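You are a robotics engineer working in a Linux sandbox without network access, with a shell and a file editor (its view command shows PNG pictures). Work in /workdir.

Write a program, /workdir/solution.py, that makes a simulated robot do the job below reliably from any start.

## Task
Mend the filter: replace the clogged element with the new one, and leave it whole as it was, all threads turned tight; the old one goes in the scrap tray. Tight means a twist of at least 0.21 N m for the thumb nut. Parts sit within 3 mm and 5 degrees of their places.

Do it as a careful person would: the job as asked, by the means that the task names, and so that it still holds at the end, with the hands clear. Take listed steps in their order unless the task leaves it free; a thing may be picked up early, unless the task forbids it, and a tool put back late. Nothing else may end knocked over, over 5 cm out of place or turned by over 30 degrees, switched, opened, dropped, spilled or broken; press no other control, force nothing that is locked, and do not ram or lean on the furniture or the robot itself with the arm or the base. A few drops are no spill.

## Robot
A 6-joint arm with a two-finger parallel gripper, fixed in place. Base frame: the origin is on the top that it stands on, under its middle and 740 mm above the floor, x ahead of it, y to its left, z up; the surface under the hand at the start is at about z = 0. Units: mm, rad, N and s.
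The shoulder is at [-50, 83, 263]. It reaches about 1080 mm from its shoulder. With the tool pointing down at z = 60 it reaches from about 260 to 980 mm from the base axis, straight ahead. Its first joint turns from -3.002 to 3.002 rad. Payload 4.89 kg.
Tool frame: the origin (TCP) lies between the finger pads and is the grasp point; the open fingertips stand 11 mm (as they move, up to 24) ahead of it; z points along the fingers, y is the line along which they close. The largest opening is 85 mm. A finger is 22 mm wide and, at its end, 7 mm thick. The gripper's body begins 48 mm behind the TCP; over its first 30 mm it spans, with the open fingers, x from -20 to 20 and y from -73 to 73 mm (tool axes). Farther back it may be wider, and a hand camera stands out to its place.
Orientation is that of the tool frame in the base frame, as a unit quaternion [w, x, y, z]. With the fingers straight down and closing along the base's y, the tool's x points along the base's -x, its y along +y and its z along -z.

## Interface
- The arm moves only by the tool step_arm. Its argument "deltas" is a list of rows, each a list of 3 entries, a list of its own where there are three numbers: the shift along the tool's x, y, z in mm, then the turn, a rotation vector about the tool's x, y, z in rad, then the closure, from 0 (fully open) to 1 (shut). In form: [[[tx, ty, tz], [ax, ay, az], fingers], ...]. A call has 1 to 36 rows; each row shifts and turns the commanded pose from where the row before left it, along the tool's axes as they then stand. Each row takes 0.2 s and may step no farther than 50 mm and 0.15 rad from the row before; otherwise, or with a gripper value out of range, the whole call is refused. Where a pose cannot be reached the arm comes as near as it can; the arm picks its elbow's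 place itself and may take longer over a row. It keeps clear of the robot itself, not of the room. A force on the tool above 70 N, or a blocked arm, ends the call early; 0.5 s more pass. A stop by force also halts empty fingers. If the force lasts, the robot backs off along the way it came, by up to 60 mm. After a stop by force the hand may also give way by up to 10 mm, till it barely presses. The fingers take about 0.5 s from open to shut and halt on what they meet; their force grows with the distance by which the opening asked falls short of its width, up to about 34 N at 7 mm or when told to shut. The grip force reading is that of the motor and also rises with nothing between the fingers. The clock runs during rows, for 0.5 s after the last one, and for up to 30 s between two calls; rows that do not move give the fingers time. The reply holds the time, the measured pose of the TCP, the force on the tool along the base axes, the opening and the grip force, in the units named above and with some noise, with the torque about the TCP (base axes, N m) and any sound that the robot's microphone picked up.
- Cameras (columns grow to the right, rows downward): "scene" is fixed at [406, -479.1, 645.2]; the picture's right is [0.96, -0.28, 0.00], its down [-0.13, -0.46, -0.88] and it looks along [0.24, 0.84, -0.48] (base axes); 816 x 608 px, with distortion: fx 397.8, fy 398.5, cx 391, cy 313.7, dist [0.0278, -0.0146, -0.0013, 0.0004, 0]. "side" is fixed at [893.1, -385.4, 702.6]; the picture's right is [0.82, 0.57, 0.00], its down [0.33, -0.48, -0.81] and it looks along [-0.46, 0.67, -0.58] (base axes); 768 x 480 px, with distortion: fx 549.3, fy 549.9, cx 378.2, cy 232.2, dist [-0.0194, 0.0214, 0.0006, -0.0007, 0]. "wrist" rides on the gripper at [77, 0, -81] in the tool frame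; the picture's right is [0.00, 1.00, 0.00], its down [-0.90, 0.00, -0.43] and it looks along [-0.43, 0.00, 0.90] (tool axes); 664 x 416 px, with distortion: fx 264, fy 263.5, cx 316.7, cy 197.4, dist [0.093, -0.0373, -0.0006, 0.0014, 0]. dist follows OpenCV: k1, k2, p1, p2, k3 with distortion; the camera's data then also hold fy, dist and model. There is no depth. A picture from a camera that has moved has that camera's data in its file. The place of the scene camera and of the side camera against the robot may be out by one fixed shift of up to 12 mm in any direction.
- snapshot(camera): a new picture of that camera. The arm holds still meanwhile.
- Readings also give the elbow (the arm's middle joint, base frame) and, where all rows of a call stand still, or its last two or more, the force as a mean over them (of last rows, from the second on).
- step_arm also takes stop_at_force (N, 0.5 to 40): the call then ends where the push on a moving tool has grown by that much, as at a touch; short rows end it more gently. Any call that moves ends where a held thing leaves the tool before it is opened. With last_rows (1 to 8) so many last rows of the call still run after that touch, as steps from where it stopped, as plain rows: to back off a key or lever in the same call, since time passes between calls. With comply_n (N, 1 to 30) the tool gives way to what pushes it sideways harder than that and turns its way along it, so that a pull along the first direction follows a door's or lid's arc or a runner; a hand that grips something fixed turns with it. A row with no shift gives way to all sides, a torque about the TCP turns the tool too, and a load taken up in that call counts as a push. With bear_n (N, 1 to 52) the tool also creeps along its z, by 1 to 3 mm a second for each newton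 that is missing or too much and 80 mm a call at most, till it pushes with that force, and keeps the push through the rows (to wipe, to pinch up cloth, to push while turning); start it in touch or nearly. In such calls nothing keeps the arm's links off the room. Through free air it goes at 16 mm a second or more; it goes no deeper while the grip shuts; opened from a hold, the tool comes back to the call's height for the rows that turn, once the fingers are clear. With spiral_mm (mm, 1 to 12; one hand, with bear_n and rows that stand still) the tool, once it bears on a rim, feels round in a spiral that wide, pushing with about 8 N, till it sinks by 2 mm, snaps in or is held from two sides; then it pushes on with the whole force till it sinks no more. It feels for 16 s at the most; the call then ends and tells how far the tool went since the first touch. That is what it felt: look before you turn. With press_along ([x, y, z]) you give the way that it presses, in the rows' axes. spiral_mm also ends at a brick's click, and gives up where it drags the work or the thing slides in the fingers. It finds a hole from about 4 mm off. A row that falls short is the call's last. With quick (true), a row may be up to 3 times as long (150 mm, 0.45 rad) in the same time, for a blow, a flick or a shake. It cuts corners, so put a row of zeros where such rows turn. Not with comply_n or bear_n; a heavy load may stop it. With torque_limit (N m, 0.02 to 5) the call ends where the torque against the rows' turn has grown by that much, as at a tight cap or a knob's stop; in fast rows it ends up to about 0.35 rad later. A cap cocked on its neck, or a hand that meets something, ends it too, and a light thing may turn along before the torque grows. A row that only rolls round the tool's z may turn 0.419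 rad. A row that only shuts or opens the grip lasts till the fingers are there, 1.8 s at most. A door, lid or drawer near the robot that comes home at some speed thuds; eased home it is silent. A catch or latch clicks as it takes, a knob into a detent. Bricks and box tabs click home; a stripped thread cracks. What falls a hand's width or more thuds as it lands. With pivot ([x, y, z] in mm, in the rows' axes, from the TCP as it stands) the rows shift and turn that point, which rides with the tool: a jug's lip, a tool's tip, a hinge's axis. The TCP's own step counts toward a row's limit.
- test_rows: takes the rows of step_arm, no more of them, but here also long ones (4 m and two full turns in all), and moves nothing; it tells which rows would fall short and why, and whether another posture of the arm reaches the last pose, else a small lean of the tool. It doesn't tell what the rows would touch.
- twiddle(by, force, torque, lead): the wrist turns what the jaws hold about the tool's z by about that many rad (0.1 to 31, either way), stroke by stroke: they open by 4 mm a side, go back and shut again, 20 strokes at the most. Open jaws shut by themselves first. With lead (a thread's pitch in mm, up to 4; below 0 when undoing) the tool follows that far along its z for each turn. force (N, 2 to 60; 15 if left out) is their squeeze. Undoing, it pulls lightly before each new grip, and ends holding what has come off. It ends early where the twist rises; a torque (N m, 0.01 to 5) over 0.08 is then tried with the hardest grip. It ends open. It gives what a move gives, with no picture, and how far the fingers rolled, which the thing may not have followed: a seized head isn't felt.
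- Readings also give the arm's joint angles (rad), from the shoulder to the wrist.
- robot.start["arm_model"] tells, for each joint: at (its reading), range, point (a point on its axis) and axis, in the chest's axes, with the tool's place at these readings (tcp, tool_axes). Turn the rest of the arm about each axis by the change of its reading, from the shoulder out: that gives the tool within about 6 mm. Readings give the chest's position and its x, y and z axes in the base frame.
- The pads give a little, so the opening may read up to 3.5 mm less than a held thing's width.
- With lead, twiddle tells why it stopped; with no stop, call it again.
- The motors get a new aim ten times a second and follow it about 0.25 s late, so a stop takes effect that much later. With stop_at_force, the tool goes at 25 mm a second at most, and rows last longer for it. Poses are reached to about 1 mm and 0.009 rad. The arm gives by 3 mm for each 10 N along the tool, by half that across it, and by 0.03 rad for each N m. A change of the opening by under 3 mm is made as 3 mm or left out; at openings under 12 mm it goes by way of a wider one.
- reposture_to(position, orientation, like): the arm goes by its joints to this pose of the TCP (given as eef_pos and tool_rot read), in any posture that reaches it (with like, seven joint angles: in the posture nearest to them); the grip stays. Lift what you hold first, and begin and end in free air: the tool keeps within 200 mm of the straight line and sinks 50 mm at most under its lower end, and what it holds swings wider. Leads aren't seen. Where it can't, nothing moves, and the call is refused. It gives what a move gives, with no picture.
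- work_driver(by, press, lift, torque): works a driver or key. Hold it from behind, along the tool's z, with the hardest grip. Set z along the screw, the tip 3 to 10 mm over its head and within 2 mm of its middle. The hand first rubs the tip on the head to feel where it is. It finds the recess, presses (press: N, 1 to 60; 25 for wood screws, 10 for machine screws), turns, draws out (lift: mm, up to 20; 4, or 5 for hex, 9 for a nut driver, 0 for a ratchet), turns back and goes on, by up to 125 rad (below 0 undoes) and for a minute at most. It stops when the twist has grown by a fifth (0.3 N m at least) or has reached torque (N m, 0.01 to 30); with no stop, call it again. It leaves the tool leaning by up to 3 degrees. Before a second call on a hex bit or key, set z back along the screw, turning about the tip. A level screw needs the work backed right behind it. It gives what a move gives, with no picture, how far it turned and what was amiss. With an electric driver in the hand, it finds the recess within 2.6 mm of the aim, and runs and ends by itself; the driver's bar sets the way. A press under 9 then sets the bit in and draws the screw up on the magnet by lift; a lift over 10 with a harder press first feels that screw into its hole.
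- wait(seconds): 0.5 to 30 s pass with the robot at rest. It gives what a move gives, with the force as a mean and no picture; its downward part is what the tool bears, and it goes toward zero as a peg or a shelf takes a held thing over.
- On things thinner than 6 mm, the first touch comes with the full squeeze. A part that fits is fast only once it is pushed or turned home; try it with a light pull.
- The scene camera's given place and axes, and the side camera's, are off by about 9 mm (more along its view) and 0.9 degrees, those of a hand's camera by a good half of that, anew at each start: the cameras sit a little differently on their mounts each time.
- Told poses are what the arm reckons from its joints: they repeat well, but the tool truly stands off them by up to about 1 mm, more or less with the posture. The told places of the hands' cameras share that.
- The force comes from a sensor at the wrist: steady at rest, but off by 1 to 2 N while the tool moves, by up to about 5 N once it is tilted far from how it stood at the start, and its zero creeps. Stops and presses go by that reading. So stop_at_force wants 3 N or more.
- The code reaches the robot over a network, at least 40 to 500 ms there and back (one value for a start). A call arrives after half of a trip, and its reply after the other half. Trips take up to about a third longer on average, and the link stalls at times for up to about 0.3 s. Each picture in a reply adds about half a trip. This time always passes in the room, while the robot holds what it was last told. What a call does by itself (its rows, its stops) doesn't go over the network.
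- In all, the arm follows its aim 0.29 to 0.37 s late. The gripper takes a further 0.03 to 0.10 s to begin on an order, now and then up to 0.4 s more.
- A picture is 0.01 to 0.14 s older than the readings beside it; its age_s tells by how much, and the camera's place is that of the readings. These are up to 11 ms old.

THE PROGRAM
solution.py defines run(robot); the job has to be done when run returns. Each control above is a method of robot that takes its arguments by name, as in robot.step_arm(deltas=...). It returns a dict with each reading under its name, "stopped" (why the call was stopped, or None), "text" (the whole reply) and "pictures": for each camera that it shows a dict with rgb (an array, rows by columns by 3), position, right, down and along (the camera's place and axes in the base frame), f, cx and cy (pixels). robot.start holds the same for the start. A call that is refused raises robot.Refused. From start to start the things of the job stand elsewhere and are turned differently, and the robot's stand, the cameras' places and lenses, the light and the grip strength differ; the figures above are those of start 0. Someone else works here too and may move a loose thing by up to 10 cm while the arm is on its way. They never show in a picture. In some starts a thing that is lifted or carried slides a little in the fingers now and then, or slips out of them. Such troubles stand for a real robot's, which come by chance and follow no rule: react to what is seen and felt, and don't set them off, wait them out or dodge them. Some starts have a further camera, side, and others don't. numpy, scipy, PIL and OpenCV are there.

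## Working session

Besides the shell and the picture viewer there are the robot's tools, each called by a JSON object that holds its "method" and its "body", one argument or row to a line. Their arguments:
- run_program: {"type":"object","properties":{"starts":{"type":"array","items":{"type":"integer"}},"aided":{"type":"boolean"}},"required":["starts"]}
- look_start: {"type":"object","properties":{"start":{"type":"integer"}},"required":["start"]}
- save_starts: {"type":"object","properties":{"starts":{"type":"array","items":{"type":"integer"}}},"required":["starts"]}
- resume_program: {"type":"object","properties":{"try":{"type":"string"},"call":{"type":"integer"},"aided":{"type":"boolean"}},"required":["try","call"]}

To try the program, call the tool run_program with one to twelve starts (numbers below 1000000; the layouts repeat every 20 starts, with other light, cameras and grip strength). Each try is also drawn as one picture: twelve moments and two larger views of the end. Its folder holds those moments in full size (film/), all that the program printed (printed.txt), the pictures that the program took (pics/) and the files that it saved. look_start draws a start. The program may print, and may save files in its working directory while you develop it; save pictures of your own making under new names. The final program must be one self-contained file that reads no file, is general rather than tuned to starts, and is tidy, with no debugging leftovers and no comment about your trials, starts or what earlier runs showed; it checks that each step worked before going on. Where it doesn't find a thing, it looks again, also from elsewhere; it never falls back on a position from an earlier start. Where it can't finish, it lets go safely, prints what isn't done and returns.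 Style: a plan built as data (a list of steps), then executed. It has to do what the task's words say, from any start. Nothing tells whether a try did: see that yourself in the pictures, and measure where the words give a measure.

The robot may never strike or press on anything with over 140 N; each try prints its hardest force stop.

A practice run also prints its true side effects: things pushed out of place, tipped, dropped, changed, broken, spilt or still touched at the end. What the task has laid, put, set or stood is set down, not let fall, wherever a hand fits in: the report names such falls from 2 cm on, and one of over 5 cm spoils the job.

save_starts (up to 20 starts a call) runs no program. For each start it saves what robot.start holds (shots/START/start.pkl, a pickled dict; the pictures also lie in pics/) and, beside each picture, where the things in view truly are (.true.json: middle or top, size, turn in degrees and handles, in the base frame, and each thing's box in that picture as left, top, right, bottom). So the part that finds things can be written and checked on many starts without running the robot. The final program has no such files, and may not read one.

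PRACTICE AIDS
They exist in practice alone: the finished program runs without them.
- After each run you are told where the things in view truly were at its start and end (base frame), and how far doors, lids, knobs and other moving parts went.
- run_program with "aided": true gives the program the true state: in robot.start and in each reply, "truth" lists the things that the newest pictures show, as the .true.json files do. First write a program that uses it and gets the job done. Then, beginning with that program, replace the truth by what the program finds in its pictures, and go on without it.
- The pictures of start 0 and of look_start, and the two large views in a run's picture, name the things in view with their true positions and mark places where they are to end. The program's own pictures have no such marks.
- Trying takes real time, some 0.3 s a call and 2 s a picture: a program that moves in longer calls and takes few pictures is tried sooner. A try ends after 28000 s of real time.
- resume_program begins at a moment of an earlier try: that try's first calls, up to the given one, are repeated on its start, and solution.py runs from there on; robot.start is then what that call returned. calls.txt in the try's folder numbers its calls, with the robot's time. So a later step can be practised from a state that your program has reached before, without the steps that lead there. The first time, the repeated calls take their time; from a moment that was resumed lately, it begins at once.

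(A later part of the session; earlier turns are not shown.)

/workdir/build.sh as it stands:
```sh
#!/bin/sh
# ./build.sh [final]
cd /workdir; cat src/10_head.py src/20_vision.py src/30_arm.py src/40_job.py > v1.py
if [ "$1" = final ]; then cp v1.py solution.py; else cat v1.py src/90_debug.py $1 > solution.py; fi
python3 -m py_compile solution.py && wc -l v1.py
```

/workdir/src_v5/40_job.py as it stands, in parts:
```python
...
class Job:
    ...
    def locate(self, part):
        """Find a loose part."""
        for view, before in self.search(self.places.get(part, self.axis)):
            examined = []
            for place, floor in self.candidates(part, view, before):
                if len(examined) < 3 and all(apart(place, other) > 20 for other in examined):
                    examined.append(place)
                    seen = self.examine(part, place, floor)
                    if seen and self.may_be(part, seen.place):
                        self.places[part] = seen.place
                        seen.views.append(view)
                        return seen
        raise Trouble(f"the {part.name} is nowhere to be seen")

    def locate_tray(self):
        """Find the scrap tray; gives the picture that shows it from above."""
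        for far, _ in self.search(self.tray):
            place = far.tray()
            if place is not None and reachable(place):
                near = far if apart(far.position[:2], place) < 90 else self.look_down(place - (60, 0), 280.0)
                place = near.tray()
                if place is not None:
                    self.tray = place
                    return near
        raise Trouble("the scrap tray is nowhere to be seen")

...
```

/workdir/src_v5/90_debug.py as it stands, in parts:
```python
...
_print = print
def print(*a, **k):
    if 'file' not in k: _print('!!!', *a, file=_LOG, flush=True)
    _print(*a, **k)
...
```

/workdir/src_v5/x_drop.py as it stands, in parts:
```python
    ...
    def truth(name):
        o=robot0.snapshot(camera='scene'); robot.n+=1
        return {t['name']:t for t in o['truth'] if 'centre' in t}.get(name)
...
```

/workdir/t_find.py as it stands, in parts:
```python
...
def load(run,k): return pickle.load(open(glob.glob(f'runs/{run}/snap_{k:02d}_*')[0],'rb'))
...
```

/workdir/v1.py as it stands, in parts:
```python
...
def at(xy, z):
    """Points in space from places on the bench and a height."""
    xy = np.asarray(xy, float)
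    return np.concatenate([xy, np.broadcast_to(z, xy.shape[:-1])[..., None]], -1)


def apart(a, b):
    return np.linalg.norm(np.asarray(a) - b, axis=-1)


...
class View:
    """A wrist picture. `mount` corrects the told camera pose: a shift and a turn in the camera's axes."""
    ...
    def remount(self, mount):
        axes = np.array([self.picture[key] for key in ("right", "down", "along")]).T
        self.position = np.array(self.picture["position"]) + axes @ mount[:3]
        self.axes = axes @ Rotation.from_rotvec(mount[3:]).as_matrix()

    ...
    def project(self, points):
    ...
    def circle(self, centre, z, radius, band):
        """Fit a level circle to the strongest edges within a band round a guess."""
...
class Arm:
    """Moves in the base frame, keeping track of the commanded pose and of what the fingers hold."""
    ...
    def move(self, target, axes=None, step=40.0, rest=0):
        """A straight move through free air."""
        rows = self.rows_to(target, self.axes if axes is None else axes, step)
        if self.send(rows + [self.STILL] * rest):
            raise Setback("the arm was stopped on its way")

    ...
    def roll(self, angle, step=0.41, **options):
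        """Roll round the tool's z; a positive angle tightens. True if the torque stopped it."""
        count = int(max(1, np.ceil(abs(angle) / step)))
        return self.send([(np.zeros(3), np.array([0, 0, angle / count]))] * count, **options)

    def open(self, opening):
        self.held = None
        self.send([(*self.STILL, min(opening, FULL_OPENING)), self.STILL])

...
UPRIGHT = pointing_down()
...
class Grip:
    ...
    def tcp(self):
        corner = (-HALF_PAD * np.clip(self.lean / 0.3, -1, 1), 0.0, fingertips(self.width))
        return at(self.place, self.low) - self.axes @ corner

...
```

```bash
cd /workdir; cat > t_yaw.py <<'EOF'
import glob,json,re,sys,numpy as np
for f in sorted(glob.glob('runs/03[348]_*/truth.jsonl')):
    M=[json.loads(l) for l in open(f)]
    def nut(m): 
        t=[t for t in (m['truth'] or []) if t['name']=='thumb nut']; return t[0] if t else None
    fit=[nut(m) for m in M if m['held']=='thumb nut' and 'thread_on' in m['who'] and nut(m)]
    end=[nut(m) for m in M if 'inspect' in m['who'] and nut(m)]
    pr=open(f.replace('truth.jsonl','printed.txt')).read()
    tw=re.findall(r'twist of ([\d.]+)',pr)
    L=open(f.replace('truth.jsonl','log.txt')).read()
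    ff=re.findall(r'tighten.roll.* ff ([\d.]+)',L)
    if fit and end:
        print(f.split('/')[1], 'fit',fit[-1]['yaw'],'end',end[-1]['yaw']%360,'diff',(end[-1]['yaw']-fit[-1]['yaw'])%360,tw,'ff',ff[-1] if ff else None, len(ff), 'nutslip' if 'thumb nut slipped' in pr else '')
EOF
python3 t_yaw.py
```

```text
033_start222 fit -138.0 end 196.0 diff 334.0 ['0.34'] ff 31.3 24 nutslip
033_start223 fit -149.0 end 183.0 diff 332.0 ['0.35'] ff 41.8 24 
033_start224 fit 95.0 end 65.0 diff 330.0 ['0.42'] ff 41.7 24 
033_start225 fit 158.0 end 130.0 diff 332.0 ['0.32'] ff 40.6 24 
033_start226 fit 164.0 end 138.0 diff 334.0 ['0.32'] ff 38.7 24 
033_start227 fit -161.0 end 174.0 diff 335.0 ['0.31'] ff 41.0 24 
033_start228 fit -141.0 end 192.0 diff 333.0 ['0.33'] ff 38.5 24 
033_start229 fit -169.0 end 167.0 diff 336.0 ['0.32'] ff 31.6 24 nutslip
033_start230 fit -151.0 end 183.0 diff 334.0 ['0.34'] ff 39.0 24 
033_start231 fit 14.0 end 347.0 diff 333.0 ['0.34'] ff 39.0 24 nutslip
033_start232 fit -162.0 end 168.0 diff 330.0 ['0.30'] ff 37.5 72 
033_start233 fit -154.0 end 179.0 diff 333.0 ['0.30'] ff 35.9 48 
034_start234 fit 163.0 end 135.0 diff 332.0 ['0.34'] ff 42.2 24 
034_start235 fit -143.0 end 188.0 diff 331.0 ['0.45'] ff 42.7 24 
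034_start236 fit -160.0 end 172.0 diff 332.0 ['0.34'] ff 32.2 48 
034_start237 fit -155.0 end 177.0 diff 332.0 ['0.32'] ff 39.0 48 
034_start238 fit -142.0 end 192.0 diff 334.0 ['0.35'] ff 31.5 24 
034_start239 fit -144.0 end 190.0 diff 334.0 ['0.34'] ff 34.6 24 
034_start240 fit 150.0 end 125.0 diff 335.0 ['0.32'] ff 34.8 24 
034_start241 fit 159.0 end 133.0 diff 334.0 ['0.29'] ff 38.2 24 
034_start242 fit 160.0 end 132.0 diff 332.0 ['0.30'] ff 35.5 48 
034_start243 fit -148.0 end 182.0 diff 330.0 ['0.26'] ff 27.3 72 
034_start244 fit 95.0 end 69.0 diff 334.0 ['0.34'] ff 34.8 24 
034_start245 fit 165.0 end 139.0 diff 334.0 ['0.32'] ff 41.4 24 
038_start256 fit -165.0 end 170.0 diff 335.0 ['0.30'] ff 39.0 24 
038_start257 fit -21.0 end 310.0 diff 331.0 ['0.39'] ff 37.5 24 nutslip
038_start258 fit -146.0 end 185.0 diff 331.0 ['0.35'] ff 37.7 24 nutslip
038_start260 fit -151.0 end 180.0 diff 331.0 ['0.31'] ff 29.7 72 
038_start262 fit 57.0 end 32.0 diff 335.0 ['0.33'] ff 32.5 24 nutslip
038_start263 fit 155.0 end 127.0 diff 332.0 ['0.30'] ff 38.3 48 nutslip
038_start264 fit 147.0 end 123.0 diff 336.0 ['0.32'] ff 35.4 24 
```

View /workdir/runs/043_start314/film.png

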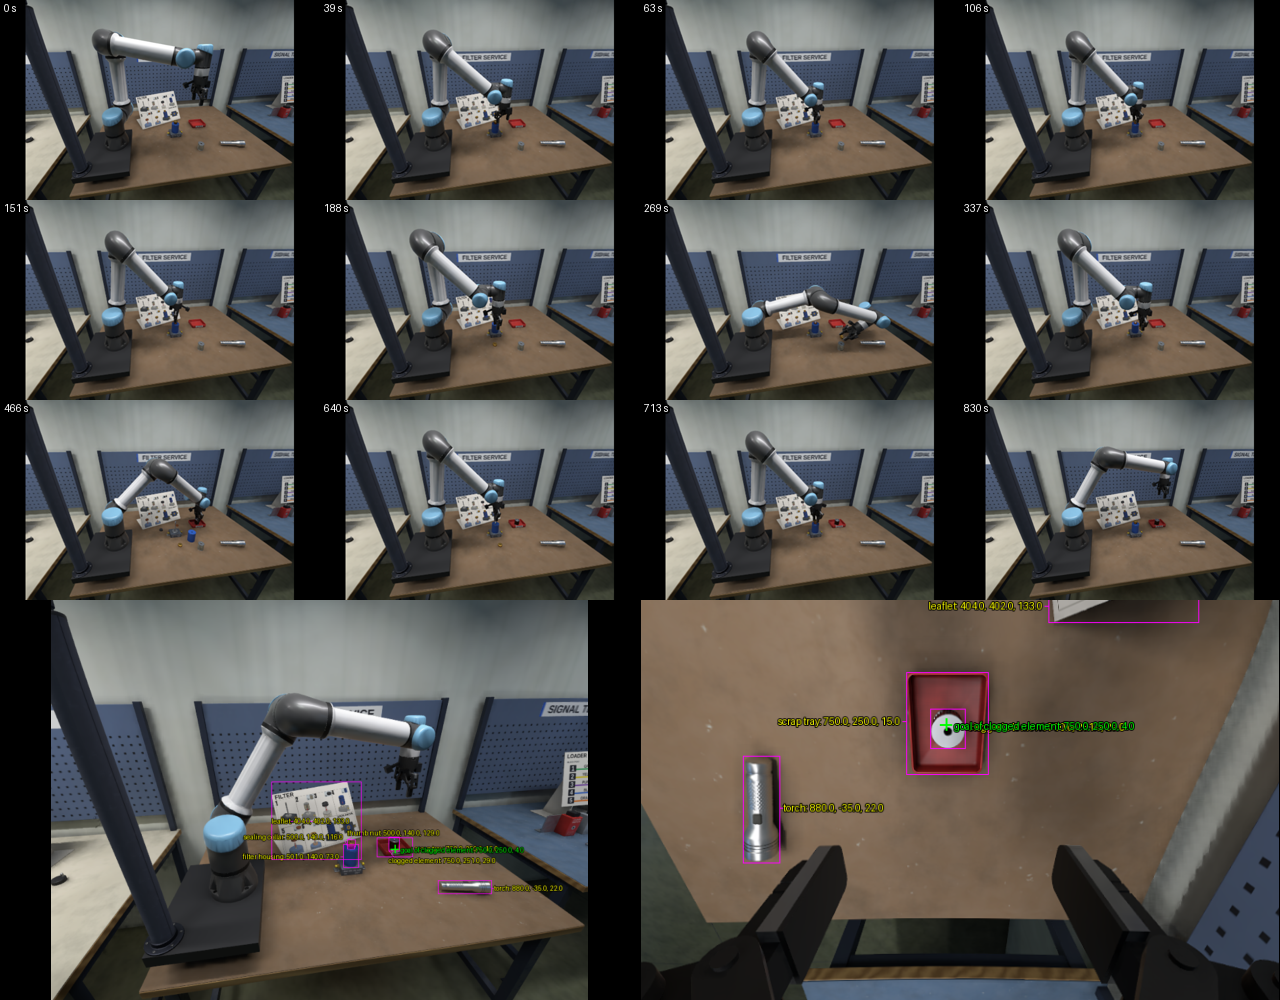

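```bash
cd /workdir && cat > t_magnet.py <<'EOF'
import glob,json,sys,numpy as np,cv2
from v1 import *
tiles=[]
for d in sorted(sum([glob.glob(f'runs/{r}_start*') for r in sys.argv[1:]],[])):
    fs=sorted([f for f in glob.glob(d+'/pics/*_wrist.json') if '/000_' not in f],key=lambda f:int(f.split('/')[-1].split('_')[0]))
    P=[json.load(open(f)) for f in fs]
    ref=np.array(P[13]['position'])
    on=[(f,p) for f,p in zip(fs,P) if apart(np.array(p['position']),ref)<5]
    f,p=on[-3]
    im=cv2.imread(f[:-4]+'png'); p['rgb']=im[...,::-1].copy()
    u,v=View(p,np.zeros(6)).project(at(ref[:2]+(77,0),96.0)).astype(int)
    t=cv2.resize(im[v-60:v+70,u-65:u+65],(200,200)); cv2.putText(t,d[-3:],(4,18),0,0.6,(255,255,255),2); tiles.append(t)
while len(tiles)%6: tiles.append(tiles[0]*0)
cv2.imwrite('view/magnet.png',np.vstack([np.hstack(tiles[i:i+6]) for i in range(0,len(tiles),6)]))
EOF
python3 t_magnet.py 040 043
```

```text
(no output)
```

View /workdir/view/magnet.png

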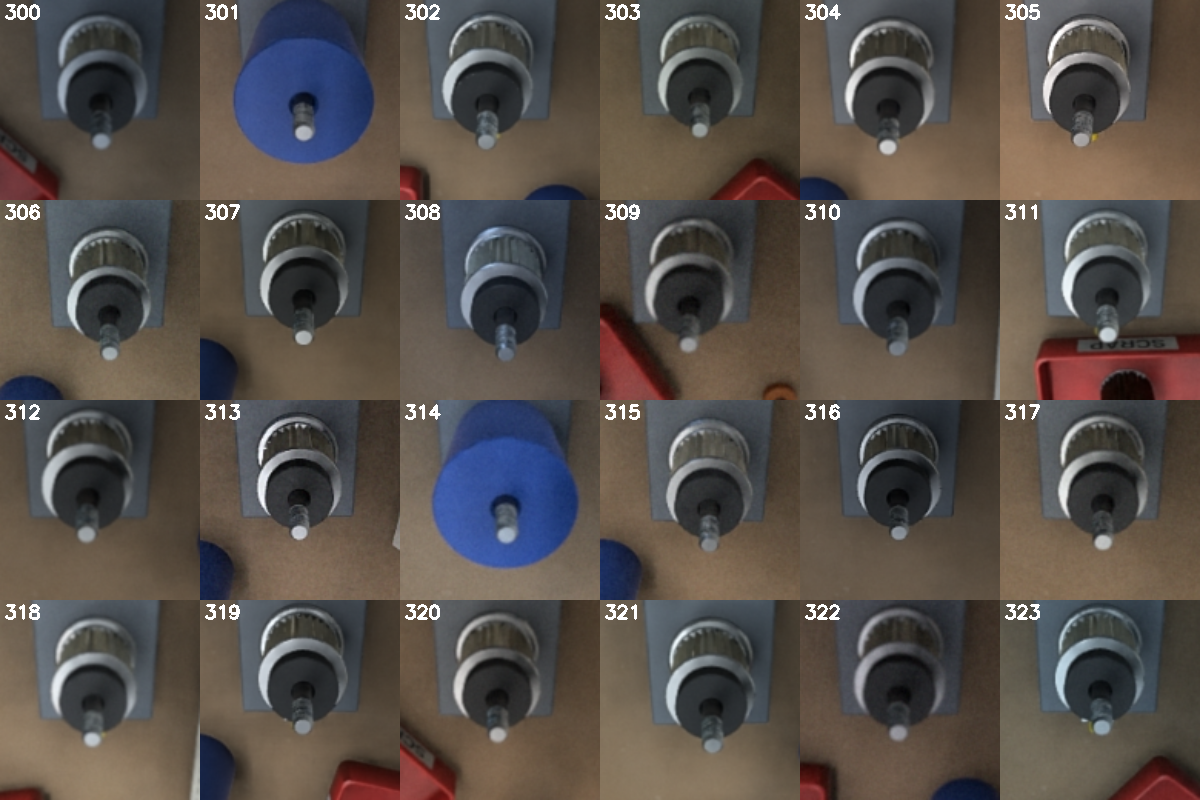

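```bash
cd /workdir && python3 - <<'EOF'
s=open('t_magnet.py').read()
s=s.replace("""    f,p=on[-3]
    im=cv2.imread(f[:-4]+'png'); p['rgb']=im[...,::-1].copy()
    u,v=View(p,np.zeros(6)).project(at(ref[:2]+(77,0),96.0)).astype(int)
""","""    for f,p in on[::-1]:
        im=cv2.imread(f[:-4]+'png'); p['rgb']=im[...,::-1].copy(); view=View(p,np.zeros(6))
        u,v=view.project(at(ref[:2]+(77,0),96.0)).astype(int)
        if view.masks['blue'][v-30:v+30,u-30:u+30].mean()<0.25: break
""")
open('t_magnet.py','w').write(s)
EOF
cmp solution.py final_v5.py && echo same
```

```text
same
```

{"method": "run_program", "body": {
  "starts": [324,325,326,327,328,329,330,331,332,333,334,335]
}}

```text
start 324: the program ran to its end; ended at 739 s after 371 calls; force stops 0; side effects: none; picture: runs/044_start324/film.png
truly, at the start (base frame, mm): new element middle [437.0, 81.0, 25.0], turned 100.0 degrees; filter housing middle [400.0, 190.0, 73.0], turned 0.0 degrees; sealing collar middle [400.0, 190.0, 116.0], turned 0.0 degrees; thumb nut middle [400.0, 190.0, 129.0], turned 0.0 degrees; scrap tray top [650.0, 300.0, 4.0], turned 180.0 degrees; scrap tray middle [650.0, 300.0, 15.0], turned 0.0 degrees
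truly, at the end (base frame, mm): new element middle [401.0, 191.0, 65.0], turned 100.0 degrees; filter housing middle [401.0, 190.0, 73.0], turned 0.0 degrees; sealing collar middle [400.0, 190.0, 116.0], turned 0.0 degrees; thumb nut middle [400.0, 190.0, 129.0], turned 67.0 degrees; clogged element middle [650.0, 301.0, 29.0], turned 0.0 degrees; scrap tray top [650.0, 300.0, 4.0], turned 180.0 degrees; scrap tray middle [650.0, 300.0, 15.0], turned 0.0 degrees; leaflet middle [383.0, 502.0, 133.0], turned -2.0 degrees; torch middle [780.0, 15.0, 22.0], turned -13.0 degrees
The nut took a twist of 0.31 N m.
The filter is whole again with the new element, and the old one is in the scrap tray.

start 325: the program ran to its end; ended at 224 s after 127 calls; force stops 0; side effects: none; picture: runs/044_start325/film.png
truly, at the start (base frame, mm): new element middle [749.0, 74.0, 25.0], turned 84.0 degrees; filter housing middle [550.0, 140.0, 73.0], turned 0.0 degrees; sealing collar middle [550.0, 140.0, 116.0], turned 0.0 degrees; thumb nut middle [550.0, 140.0, 129.0], turned 0.0 degrees; scrap tray top [800.0, 250.0, 4.0], turned 180.0 degrees; leaflet middle [485.0, 408.0, 133.0], turned 16.0 degrees; scrap tray middle [800.0, 250.0, 15.0], turned 0.0 degrees
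truly, at the end (base frame, mm): new element middle [749.0, 74.0, 25.0], turned 84.0 degrees; filter housing middle [550.0, 140.0, 73.0], turned 0.0 degrees; sealing collar middle [168.0, -24.0, 13.0], turned 35.0 degrees; thumb nut middle [550.0, 8.0, 9.0], turned -147.0 degrees; scrap tray top [800.0, 250.0, 4.0], turned 180.0 degrees; torch middle [930.0, -35.0, 22.0], turned -13.0 degrees; scrap tray middle [800.0, 250.0, 15.0], turned 0.0 degrees
Setback: the sealing collar slipped out of the fingers; trying again.
Setback: the sealing collar slipped out of the fingers; trying again.
Stopped because the sealing collar is nowhere to be seen. Not done: park (sealing collar), park (filter housing), park (magnet ring), scrap (clogged element), fit (new element), fit (magnet ring), fit (filter housing), fit (sealing collar), fit (thumb nut), screw_down (thumb nut), tighten (thumb nut), inspect (thumb nut).

start 326: the program ran to its end; ended at 697 s after 428 calls; force stops 0; side effects: none; picture: runs/044_start326/film.png
truly, at the start (base frame, mm): new element middle [486.0, 162.0, 25.0], turned -88.0 degrees; filter housing middle [400.0, 90.0, 73.0], turned 0.0 degrees; sealing collar middle [400.0, 90.0, 116.0], turned 0.0 degrees; thumb nut middle [400.0, 90.0, 129.0], turned 0.0 degrees; scrap tray top [650.0, 200.0, 4.0], turned 180.0 degrees; torch middle [780.0, -85.0, 22.0], turned -13.0 degrees
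truly, at the end (base frame, mm): new element middle [400.0, 90.0, 65.0], turned -88.0 degrees; filter housing middle [400.0, 90.0, 73.0], turned 0.0 degrees; sealing collar middle [400.0, 90.0, 116.0], turned 0.0 degrees; thumb nut middle [400.0, 90.0, 129.0], turned 138.0 degrees; clogged element middle [649.0, 202.0, 29.0], turned 0.0 degrees; scrap tray top [650.0, 200.0, 4.0], turned 180.0 degrees; scrap tray middle [650.0, 200.0, 15.0], turned 0.0 degrees; torch middle [780.0, -85.0, 22.0], turned -13.0 degrees; leaflet middle [344.0, 408.0, 133.0], turned -7.0 degrees
The nut took a twist of 0.32 N m.
The filter is whole again with the new element, and the old one is in the scrap tray.

start 327: the program ran to its end; ended at 802 s after 429 calls; force stops 0; side effects: none; picture: runs/044_start327/film.png
truly, at the start (base frame, mm): new element middle [693.0, 279.0, 25.0], turned 68.0 degrees; filter housing middle [550.0, 240.0, 73.0], turned 0.0 degrees; sealing collar middle [550.0, 240.0, 116.0], turned 0.0 degrees; thumb nut middle [550.0, 240.0, 129.0], turned 0.0 degrees; scrap tray top [800.0, 350.0, 4.0], turned 180.0 degrees; leaflet middle [424.0, 460.0, 133.0], turned -11.0 degrees
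truly, at the end (base frame, mm): new element middle [550.0, 241.0, 65.0], turned 69.0 degrees; filter housing middle [550.0, 240.0, 73.0], turned 0.0 degrees; sealing collar middle [550.0, 241.0, 116.0], turned 0.0 degrees; thumb nut middle [550.0, 240.0, 129.0], turned 169.0 degrees; clogged element middle [800.0, 351.0, 29.0], turned 0.0 degrees; scrap tray top [800.0, 350.0, 4.0], turned -180.0 degrees; scrap tray middle [800.0, 350.0, 15.0], turned 0.0 degrees; torch middle [930.0, 65.0, 22.0], turned -13.0 degrees; leaflet middle [424.0, 460.0, 133.0], turned -11.0 degrees
The nut took a twist of 0.29 N m.
The filter is whole again with the new element, and the old one is in the scrap tray.

start 328: the program ran to its end; ended at 767 s after 452 calls; force stops 0; side effects: none; picture: runs/044_start328/film.png
truly, at the start (base frame, mm): new element middle [705.0, 34.0, 25.0], turned -52.0 degrees; filter housing middle [550.0, 90.0, 73.0], turned 0.0 degrees; sealing collar middle [550.0, 90.0, 116.0], turned 0.0 degrees; thumb nut middle [550.0, 90.0, 129.0], turned 0.0 degrees; scrap tray top [770.0, 156.0, 4.0], turned 30.0 degrees; leaflet middle [577.0, 384.0, 133.0], turned -4.0 degrees
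truly, at the end (base frame, mm): new element middle [550.0, 90.0, 65.0], turned -52.0 degrees; filter housing middle [551.0, 90.0, 73.0], turned 0.0 degrees; sealing collar middle [550.0, 90.0, 116.0], turned 0.0 degrees; thumb nut middle [550.0, 90.0, 129.0], turned 137.0 degrees; clogged element middle [769.0, 157.0, 29.0], turned 0.0 degrees; scrap tray top [770.0, 156.0, 4.0], turned 30.0 degrees; scrap tray middle [770.0, 156.0, 15.0], turned -150.0 degrees; leaflet middle [577.0, 384.0, 133.0], turned -4.0 degrees; torch middle [930.0, -85.0, 22.0], turned -13.0 degrees
Setback: the fingers missed the magnet ring; trying again.
The nut took a twist of 0.26 N m.
The filter is whole again with the new element, and the old one is in the scrap tray.

start 329: the program ran to its end; ended at 682 s after 373 calls; force stops 0; side effects: none; picture: runs/044_start329/film.png
truly, at the start (base frame, mm): new element middle [821.0, 176.0, 25.0], turned -21.0 degrees; filter housing middle [500.0, 240.0, 73.0], turned 0.0 degrees; sealing collar middle [500.0, 240.0, 116.0], turned 0.0 degrees; thumb nut middle [500.0, 240.0, 129.0], turned 0.0 degrees; scrap tray top [616.0, 149.0, 4.0], turned 119.0 degrees
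truly, at the end (base frame, mm): new element middle [500.0, 240.0, 65.0], turned -22.0 degrees; filter housing middle [501.0, 240.0, 73.0], turned 0.0 degrees; sealing collar middle [500.0, 240.0, 116.0], turned 0.0 degrees; thumb nut middle [500.0, 240.0, 129.0], turned 174.0 degrees; clogged element middle [616.0, 148.0, 29.0], turned 0.0 degrees; scrap tray top [616.0, 149.0, 4.0], turned 119.0 degrees; scrap tray middle [616.0, 149.0, 15.0], turned -61.0 degrees; leaflet middle [461.0, 440.0, 133.0], turned 16.0 degrees; torch middle [880.0, 65.0, 22.0], turned -13.0 degrees
The nut took a twist of 0.36 N m.
The filter is whole again with the new element, and the old one is in the scrap tray.

start 330: the program ran to its end; ended at 720 s after 372 calls; force stops 0; side effects: none; picture: runs/044_start330/film.png
truly, at the start (base frame, mm): new element middle [658.0, 164.0, 25.0], turned 72.0 degrees; filter housing middle [550.0, 190.0, 73.0], turned 0.0 degrees; sealing collar middle [550.0, 190.0, 116.0], turned 0.0 degrees; thumb nut middle [550.0, 190.0, 129.0], turned 0.0 degrees; scrap tray top [800.0, 300.0, 4.0], turned 180.0 degrees; leaflet middle [485.0, 352.0, 133.0], turned 3.0 degrees
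truly, at the end (base frame, mm): new element middle [550.0, 190.0, 65.0], turned 50.0 degrees; filter housing middle [551.0, 190.0, 73.0], turned 0.0 degrees; sealing collar middle [550.0, 190.0, 116.0], turned 0.0 degrees; thumb nut middle [550.0, 190.0, 129.0], turned 129.0 degrees; clogged element middle [799.0, 299.0, 29.0], turned 0.0 degrees; scrap tray top [800.0, 300.0, 4.0], turned 180.0 degrees; scrap tray middle [800.0, 300.0, 15.0], turned 0.0 degrees; leaflet middle [485.0, 352.0, 133.0], turned 3.0 degrees; torch middle [930.0, 15.0, 22.0], turned -13.0 degrees
The nut took a twist of 0.31 N m.
The filter is whole again with the new element, and the old one is in the scrap tray.

start 331: the program ran to its end; ended at 832 s after 549 calls; force stops 0; side effects: none; picture: runs/044_start331/film.png
truly, at the start (base frame, mm): new element middle [821.0, 113.0, 25.0], turned -61.0 degrees; filter housing middle [500.0, 90.0, 73.0], turned 0.0 degrees; sealing collar middle [500.0, 90.0, 116.0], turned 0.0 degrees; thumb nut middle [500.0, 90.0, 129.0], turned 0.0 degrees; scrap tray top [626.0, 109.0, 4.0], turned 92.0 degrees
truly, at the end (base frame, mm): new element middle [500.0, 90.0, 65.0], turned -64.0 degrees; filter housing middle [500.0, 90.0, 73.0], turned 0.0 degrees; sealing collar middle [500.0, 90.0, 116.0], turned 0.0 degrees; thumb nut middle [500.0, 90.0, 129.0], turned 71.0 degrees; clogged element middle [625.0, 110.0, 29.0], turned -7.0 degrees; scrap tray top [626.0, 109.0, 4.0], turned 92.0 degrees; scrap tray middle [626.0, 109.0, 15.0], turned -88.0 degrees; leaflet middle [439.0, 361.0, 133.0], turned 17.0 degrees; torch middle [880.0, -85.0, 22.0], turned -13.0 degrees
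Setback: the thumb nut slipped out of the fingers; trying again.
Setback: the thumb nut slipped out of the fingers; trying again.
Setback: the thumb nut slipped out of the fingers; trying again.
Setback: the new element is no longer where it was; trying again.
The nut took a twist of 0.27 N m.
The filter is whole again with the new element, and the old one is in the scrap tray.

start 332: the program ran to its end; ended at 633 s after 371 calls; force stops 0; side effects: none; picture: runs/044_start332/film.png
truly, at the start (base frame, mm): new element middle [484.0, 415.0, 25.0], turned 149.0 degrees; filter housing middle [500.0, 240.0, 73.0], turned 0.0 degrees; sealing collar middle [500.0, 240.0, 116.0], turned 0.0 degrees; thumb nut middle [500.0, 240.0, 129.0], turned 0.0 degrees; scrap tray top [750.0, 350.0, 4.0], turned 180.0 degrees
truly, at the end (base frame, mm): new element middle [499.0, 240.0, 65.0], turned 70.0 degrees; filter housing middle [500.0, 240.0, 73.0], turned 0.0 degrees; sealing collar middle [500.0, 240.0, 116.0], turned 0.0 degrees; thumb nut middle [500.0, 240.0, 129.0], turned 175.0 degrees; clogged element middle [749.0, 350.0, 29.0], turned 0.0 degrees; scrap tray top [750.0, 350.0, 4.0], turned 180.0 degrees; scrap tray middle [750.0, 350.0, 15.0], turned 0.0 degrees; leaflet middle [508.0, 568.0, 133.0], turned 1.0 degrees; torch middle [880.0, 65.0, 22.0], turned -13.0 degrees
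The nut took a twist of 0.35 N m.
The filter is whole again with the new element, and the old one is in the scrap tray.

start 333: the program ran to its end; ended at 660 s after 429 calls; force stops 0; side effects: none; picture: runs/044_start333/film.png
truly, at the start (base frame, mm): new element middle [783.0, 172.0, 25.0], turned -99.0 degrees; filter housing middle [550.0, 190.0, 73.0], turned 0.0 degrees; sealing collar middle [550.0, 190.0, 116.0], turned 0.0 degrees; thumb nut middle [550.0, 190.0, 129.0], turned 0.0 degrees; scrap tray top [800.0, 300.0, 4.0], turned 180.0 degrees
truly, at the end (base frame, mm): new element middle [550.0, 190.0, 65.0], turned -100.0 degrees; filter housing middle [551.0, 189.0, 73.0], turned 0.0 degrees; sealing collar middle [551.0, 190.0, 116.0], turned 12.0 degrees; thumb nut middle [550.0, 190.0, 129.0], turned 177.0 degrees; clogged element middle [801.0, 303.0, 29.0], turned 0.0 degrees; scrap tray top [800.0, 300.0, 4.0], turned 180.0 degrees; scrap tray middle [800.0, 300.0, 15.0], turned 0.0 degrees; torch middle [930.0, 15.0, 22.0], turned -13.0 degrees; leaflet middle [436.0, 381.0, 133.0], turned -6.0 degrees
Setback: the fingers missed the sealing collar; trying again.
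Setback: the sealing collar slipped out of the fingers; trying again.
The nut took a twist of 0.30 N m.
The filter is whole again with the new element, and the old one is in the scrap tray.

start 334: the program ran to its end; ended at 630 s after 390 calls; force stops 0; side effects: none; picture: runs/044_start334/film.png
truly, at the start (base frame, mm): new element middle [637.0, -37.0, 25.0], turned 138.0 degrees; filter housing middle [500.0, 140.0, 73.0], turned 0.0 degrees; sealing collar middle [500.0, 140.0, 116.0], turned 0.0 degrees; thumb nut middle [500.0, 140.0, 129.0], turned 0.0 degrees; scrap tray top [750.0, 250.0, 4.0], turned 180.0 degrees; leaflet middle [404.0, 402.0, 133.0], turned 18.0 degrees
truly, at the end (base frame, mm): new element middle [500.0, 140.0, 65.0], turned 138.0 degrees; filter housing middle [500.0, 140.0, 73.0], turned 0.0 degrees; sealing collar middle [500.0, 140.0, 116.0], turned 0.0 degrees; thumb nut middle [500.0, 140.0, 129.0], turned -176.0 degrees; clogged element middle [750.0, 250.0, 29.0], turned 0.0 degrees; scrap tray top [750.0, 250.0, 4.0], turned 180.0 degrees; scrap tray middle [750.0, 250.0, 15.0], turned 0.0 degrees; torch middle [880.0, -35.0, 22.0], turned -13.0 degrees; leaflet middle [404.0, 402.0, 133.0], turned 18.0 degrees
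The nut took a twist of 0.32 N m.
The filter is whole again with the new element, and the old one is in the scrap tray.

start 335: the program ran to its end; ended at 668 s after 437 calls; force stops 0; side effects: none; picture: runs/044_start335/film.png
truly, at the start (base frame, mm): new element middle [652.0, 152.0, 25.0], turned -40.0 degrees; filter housing middle [500.0, 90.0, 73.0], turned 0.0 degrees; sealing collar middle [500.0, 90.0, 116.0], turned 0.0 degrees; thumb nut middle [500.0, 90.0, 129.0], turned 0.0 degrees; scrap tray top [778.0, 96.0, 4.0], turned -123.0 degrees; scrap tray middle [778.0, 96.0, 15.0], turned 57.0 degrees; torch middle [880.0, -85.0, 22.0], turned -13.0 degrees
truly, at the end (base frame, mm): new element middle [501.0, 90.0, 65.0], turned -40.0 degrees; filter housing middle [500.0, 90.0, 73.0], turned -5.0 degrees; sealing collar middle [500.0, 89.0, 116.0], turned -58.0 degrees; thumb nut middle [500.0, 90.0, 129.0], turned 138.0 degrees; clogged element middle [778.0, 96.0, 29.0], turned 0.0 degrees; scrap tray top [778.0, 96.0, 4.0], turned -123.0 degrees; scrap tray middle [778.0, 96.0, 15.0], turned 57.0 degrees; torch middle [880.0, -85.0, 22.0], turned -13.0 degrees
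Setback: the sealing collar slipped out of the fingers; trying again.
The nut took a twist of 0.31 N m.
The filter is whole again with the new element, and the old one is in the scrap tray.
```

```bash
cd /workdir; python3 t_magnet.py 040 043 044; ls runs/044_start325/pics | grep wrist.png | tail -14 | tr '\n' ' '; python3 - <<'EOF'
import glob,json,numpy as np,cv2
from v1 import *
fs=sorted([f for f in glob.glob('runs/044_start325/pics/*_wrist.json')],key=lambda f:int(f.split('/')[-1].split('_')[0]))
T=[]
for f in fs[-9:]:
    p=json.load(open(f)); im=cv2.imread(f[:-4]+'png'); p['rgb']=im[...,::-1].copy(); v=View(p,np.zeros(6))
    u=v.project(np.array([168,-24,13.0])); print(f[-14:],np.round(p['position']),np.round(u))
    if 0<u[0]<664 and 0<u[1]<416: cv2.circle(im,tuple(u.astype(int)),22,(0,255,0),1); T.append(im)
cv2.imwrite('view/a.png',np.hstack(T[:2]))
EOF
cat src/x_reach.py | head -40
```

```text
104_wrist.png 111_wrist.png 114_wrist.png 119_wrist.png 124_wrist.png 129_wrist.png 137_wrist.png 140_wrist.png 143_wrist.png 145_wrist.png 148_wrist.png 150_wrist.png 152_wrist.png 155_wrist.png 129_wrist.json [473. 139. 220.] [ -458. -1540.]
137_wrist.json [474. 139. 266.] [-124. -848.]
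140_wrist.json [476. 139. 362.] [  83. -420.]
143_wrist.json [440.  79. 482.] [ 227. -196.]
145_wrist.json [580. 279. 482.] [  -6. -416.]
148_wrist.json [260. 220. 491.] [161.  45.]
150_wrist.json [600. -91. 482.] [ 391. -460.]
152_wrist.json [260. -40. 507.] [325. 151.]
155_wrist.json [760.  98. 482.] [ 125. -944.]
def run(robot):
    a=Arm(robot)
    def test(poses):
        p,R=a.aim,a.axes; rows=[]
        for q,S in poses:
            rows.append([list(map(float,R.T@(q-p))),list(map(float,Rotation.from_matrix(R.T@S).as_rotvec())),0.3]); p,R=q,S
        o=robot.test_rows(deltas=rows); return o
    a.move(np.array([450,100,400.]),UPRIGHT)
    o=test([(np.array([300,0,200.]),UPRIGHT),(np.array([300,0,26.]),UPRIGHT)]); _log(o['text'])
    for ang in (-0.7,0.3,1.2):
      u=np.array([np.cos(ang),np.sin(ang)])
      for lean in (0,0.2,0.4,0.6,0.8,1.0):
        line=''
        for r in (130,160,190,220,250,280,310,340):
            R=pointing_down(ang,lean)
            o=test([(at(450*u,200),R),(at(r*u,120),R),(at(r*u,22),R)])
            line+=f' {r}:'+('X ' if 'would fall short' in o else 'ok')
        _log(ang,lean,line)
    ang=0.1;u=np.array([np.cos(ang),np.sin(ang)])
    for lean in (0,-0.2,-0.4,-0.6):
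        line=''
        for r in (920,950,980,1010,1040,1070,1100):
            R=pointing_down(ang,lean)
            o=test([(at(600*u,200),R),(at(r*u,120),R),(at(r*u,22),R)])
            line+=f' {r}:'+('X ' if 'would fall short' in o else 'ok')
        _log(ang,lean,line)
    for z in (120,185,280,400):
        line=''
        for r in (200,230,260,290,320,350,880,910,940,970):
            o=test([(at(500*u,z),UPRIGHT),(at(r*u,z),UPRIGHT)])
            line+=f' {r}:'+('X ' if 'would fall short' in o else 'ok')
        _log('z',z,line)
    a.move(np.array([350,50,400.]),pointing_down(0,0.5)); robot.snapshot(camera='wrist')
    a.move(np.array([350,50,250.]),pointing_down(0,0.5)); robot.snapshot(camera='wrist')
    a.move(np.array([800,50,400.]),pointing_down(0,0.0)); robot.snapshot(camera='wrist')
    a.move(np.array([500,-100,550.]),pointing_down(0,0.45)); robot.snapshot(camera='wrist')
    a.move(np.array([500,200,550.]),pointing_down(0,0.45)); robot.snapshot(camera='wrist')
    a.move(np.array([750,100,500.]),pointing_down(0,0.2)); robot.snapshot(camera='wrist')
```

View /workdir/view/a.png

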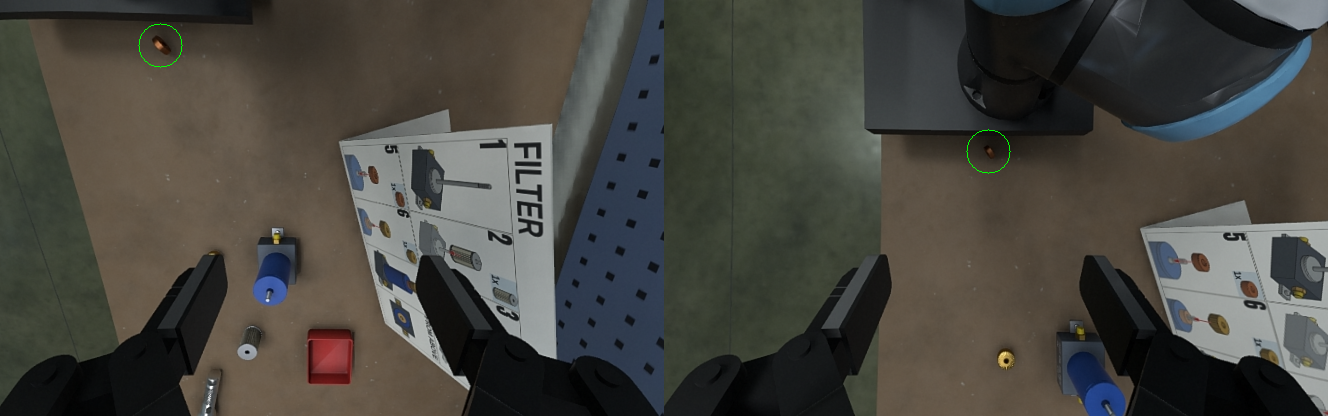

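```bash
cd /workdir && cat > /tmp/re.py <<'EOF'

def run(robot):
    a=Arm(robot)
    def test(poses):
        p,R=a.aim,a.axes; rows=[]
        for q,S in poses:
            rows.append([list(map(float,R.T@(q-p))),list(map(float,Rotation.from_matrix(R.T@S).as_rotvec())),0.3]); p,R=q,S
        return robot.test_rows(deltas=rows)
    a.move(np.array([450,50,300.]),UPRIGHT)
    shown=0
    for y in (-100,-24,60,140):
      for dy in (0,-0.5,0.5):
        line=''
        for lean in (0.85,1.0,1.15,1.3):
            best=None
            for x in (200,180,165,150,135,120):
                pl=np.array([x,y],float); yaw=np.arctan2(y,x)+dy
                g=Grip(pl,5.0,26.0,yaw,lean)
                o=test([(at(pl+(200,0),200),g.axes),(at(g.tcp[:2],115),g.axes),(g.tcp,g.axes)])
                if 'would fall short' in o:
                    if shown<2 and lean>1.1: _print(o['text'][:500]); shown+=1
                    break
                best=x
            line+=f'  {lean}:{best}'
        _print(y,dy,line)
EOF
./build.sh /tmp/re.py
```

```text
1139 v1.py
```

{"method": "resume_program", "body": {
  "try": "044_start325",
  "call": 127,
  "aided": true
}}

```text
start 325: the program ran to its end; ended at 251 s after 183 calls; force stops 0; side effects: none; picture: runs/045_start325/film.png
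truly, at the start (base frame, mm): new element middle [749.0, 74.0, 25.0], turned 84.0 degrees; filter housing middle [550.0, 140.0, 73.0], turned 0.0 degrees; sealing collar middle [550.0, 140.0, 116.0], turned 0.0 degrees; thumb nut middle [550.0, 140.0, 129.0], turned 0.0 degrees; scrap tray top [800.0, 250.0, 4.0], turned 180.0 degrees; leaflet middle [485.0, 408.0, 133.0], turned 16.0 degrees; scrap tray middle [800.0, 250.0, 15.0], turned 0.0 degrees
truly, at the end (base frame, mm): new element middle [749.0, 74.0, 25.0], turned 84.0 degrees; filter housing middle [550.0, 140.0, 73.0], turned 0.0 degrees; sealing collar middle [168.0, -24.0, 13.0], turned 35.0 degrees; thumb nut middle [550.0, 8.0, 9.0], turned -147.0 degrees; scrap tray top [800.0, 250.0, 4.0], turned 180.0 degrees; leaflet middle [485.0, 408.0, 133.0], turned 16.0 degrees
would fall short: row 3 (row 3: the arm would meet the robot's body; short by 90.0 mm and 0.0 rad; another posture of the arm reaches the last pose)
would fall short: row 3 (row 3: the arm would meet the robot's body; short by 94.0 mm and 0.0 rad; another posture of the arm reaches the last pose)
-100 0   0.85:180  1.0:180  1.15:180  1.3:180
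-100 -0.5   0.85:200  1.0:200  1.15:200  1.3:200
-100 0.5   0.85:165  1.0:165  1.15:165  1.3:150
-24 0   0.85:165  1.0:165  1.15:165  1.3:165
-24 -0.5   0.85:200  1.0:200  1.15:180  1.3:180
-24 0.5   0.85:180  1.0:180  1.15:180  1.3:165
60 0   0.85:180  1.0:180  1.15:180  1.3:165
60 -0.5   0.85:165  1.0:165  1.15:165  1.3:165
60 0.5   0.85:200  1.0:200  1.15:200  1.3:200
140 0   0.85:135  1.0:120  1.15:120  1.3:120
140 -0.5   0.85:150  1.0:150  1.15:150  1.3:135
140 0.5   0.85:120  1.0:120  1.15:120  1.3:120
```

```bash
cd /workdir && sed -i 's/raise Trouble(f"the {part.name} is nowhere to be seen")/raise Trouble(f"the {part.name} cannot be found within reach")/; s/raise Trouble("the scrap tray is nowhere to be seen")/raise Trouble("the scrap tray cannot be found within reach")/' src/40_job.py && ./build.sh final && diff solution.py final_v5.py; cp solution.py final_v6.py
```

```text
1139 v1.py
696c696
<         raise Trouble(f"the {part.name} cannot be found within reach")
---
>         raise Trouble(f"the {part.name} is nowhere to be seen")
708c708
<         raise Trouble("the scrap tray cannot be found within reach")
---
>         raise Trouble("the scrap tray is nowhere to be seen")
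```

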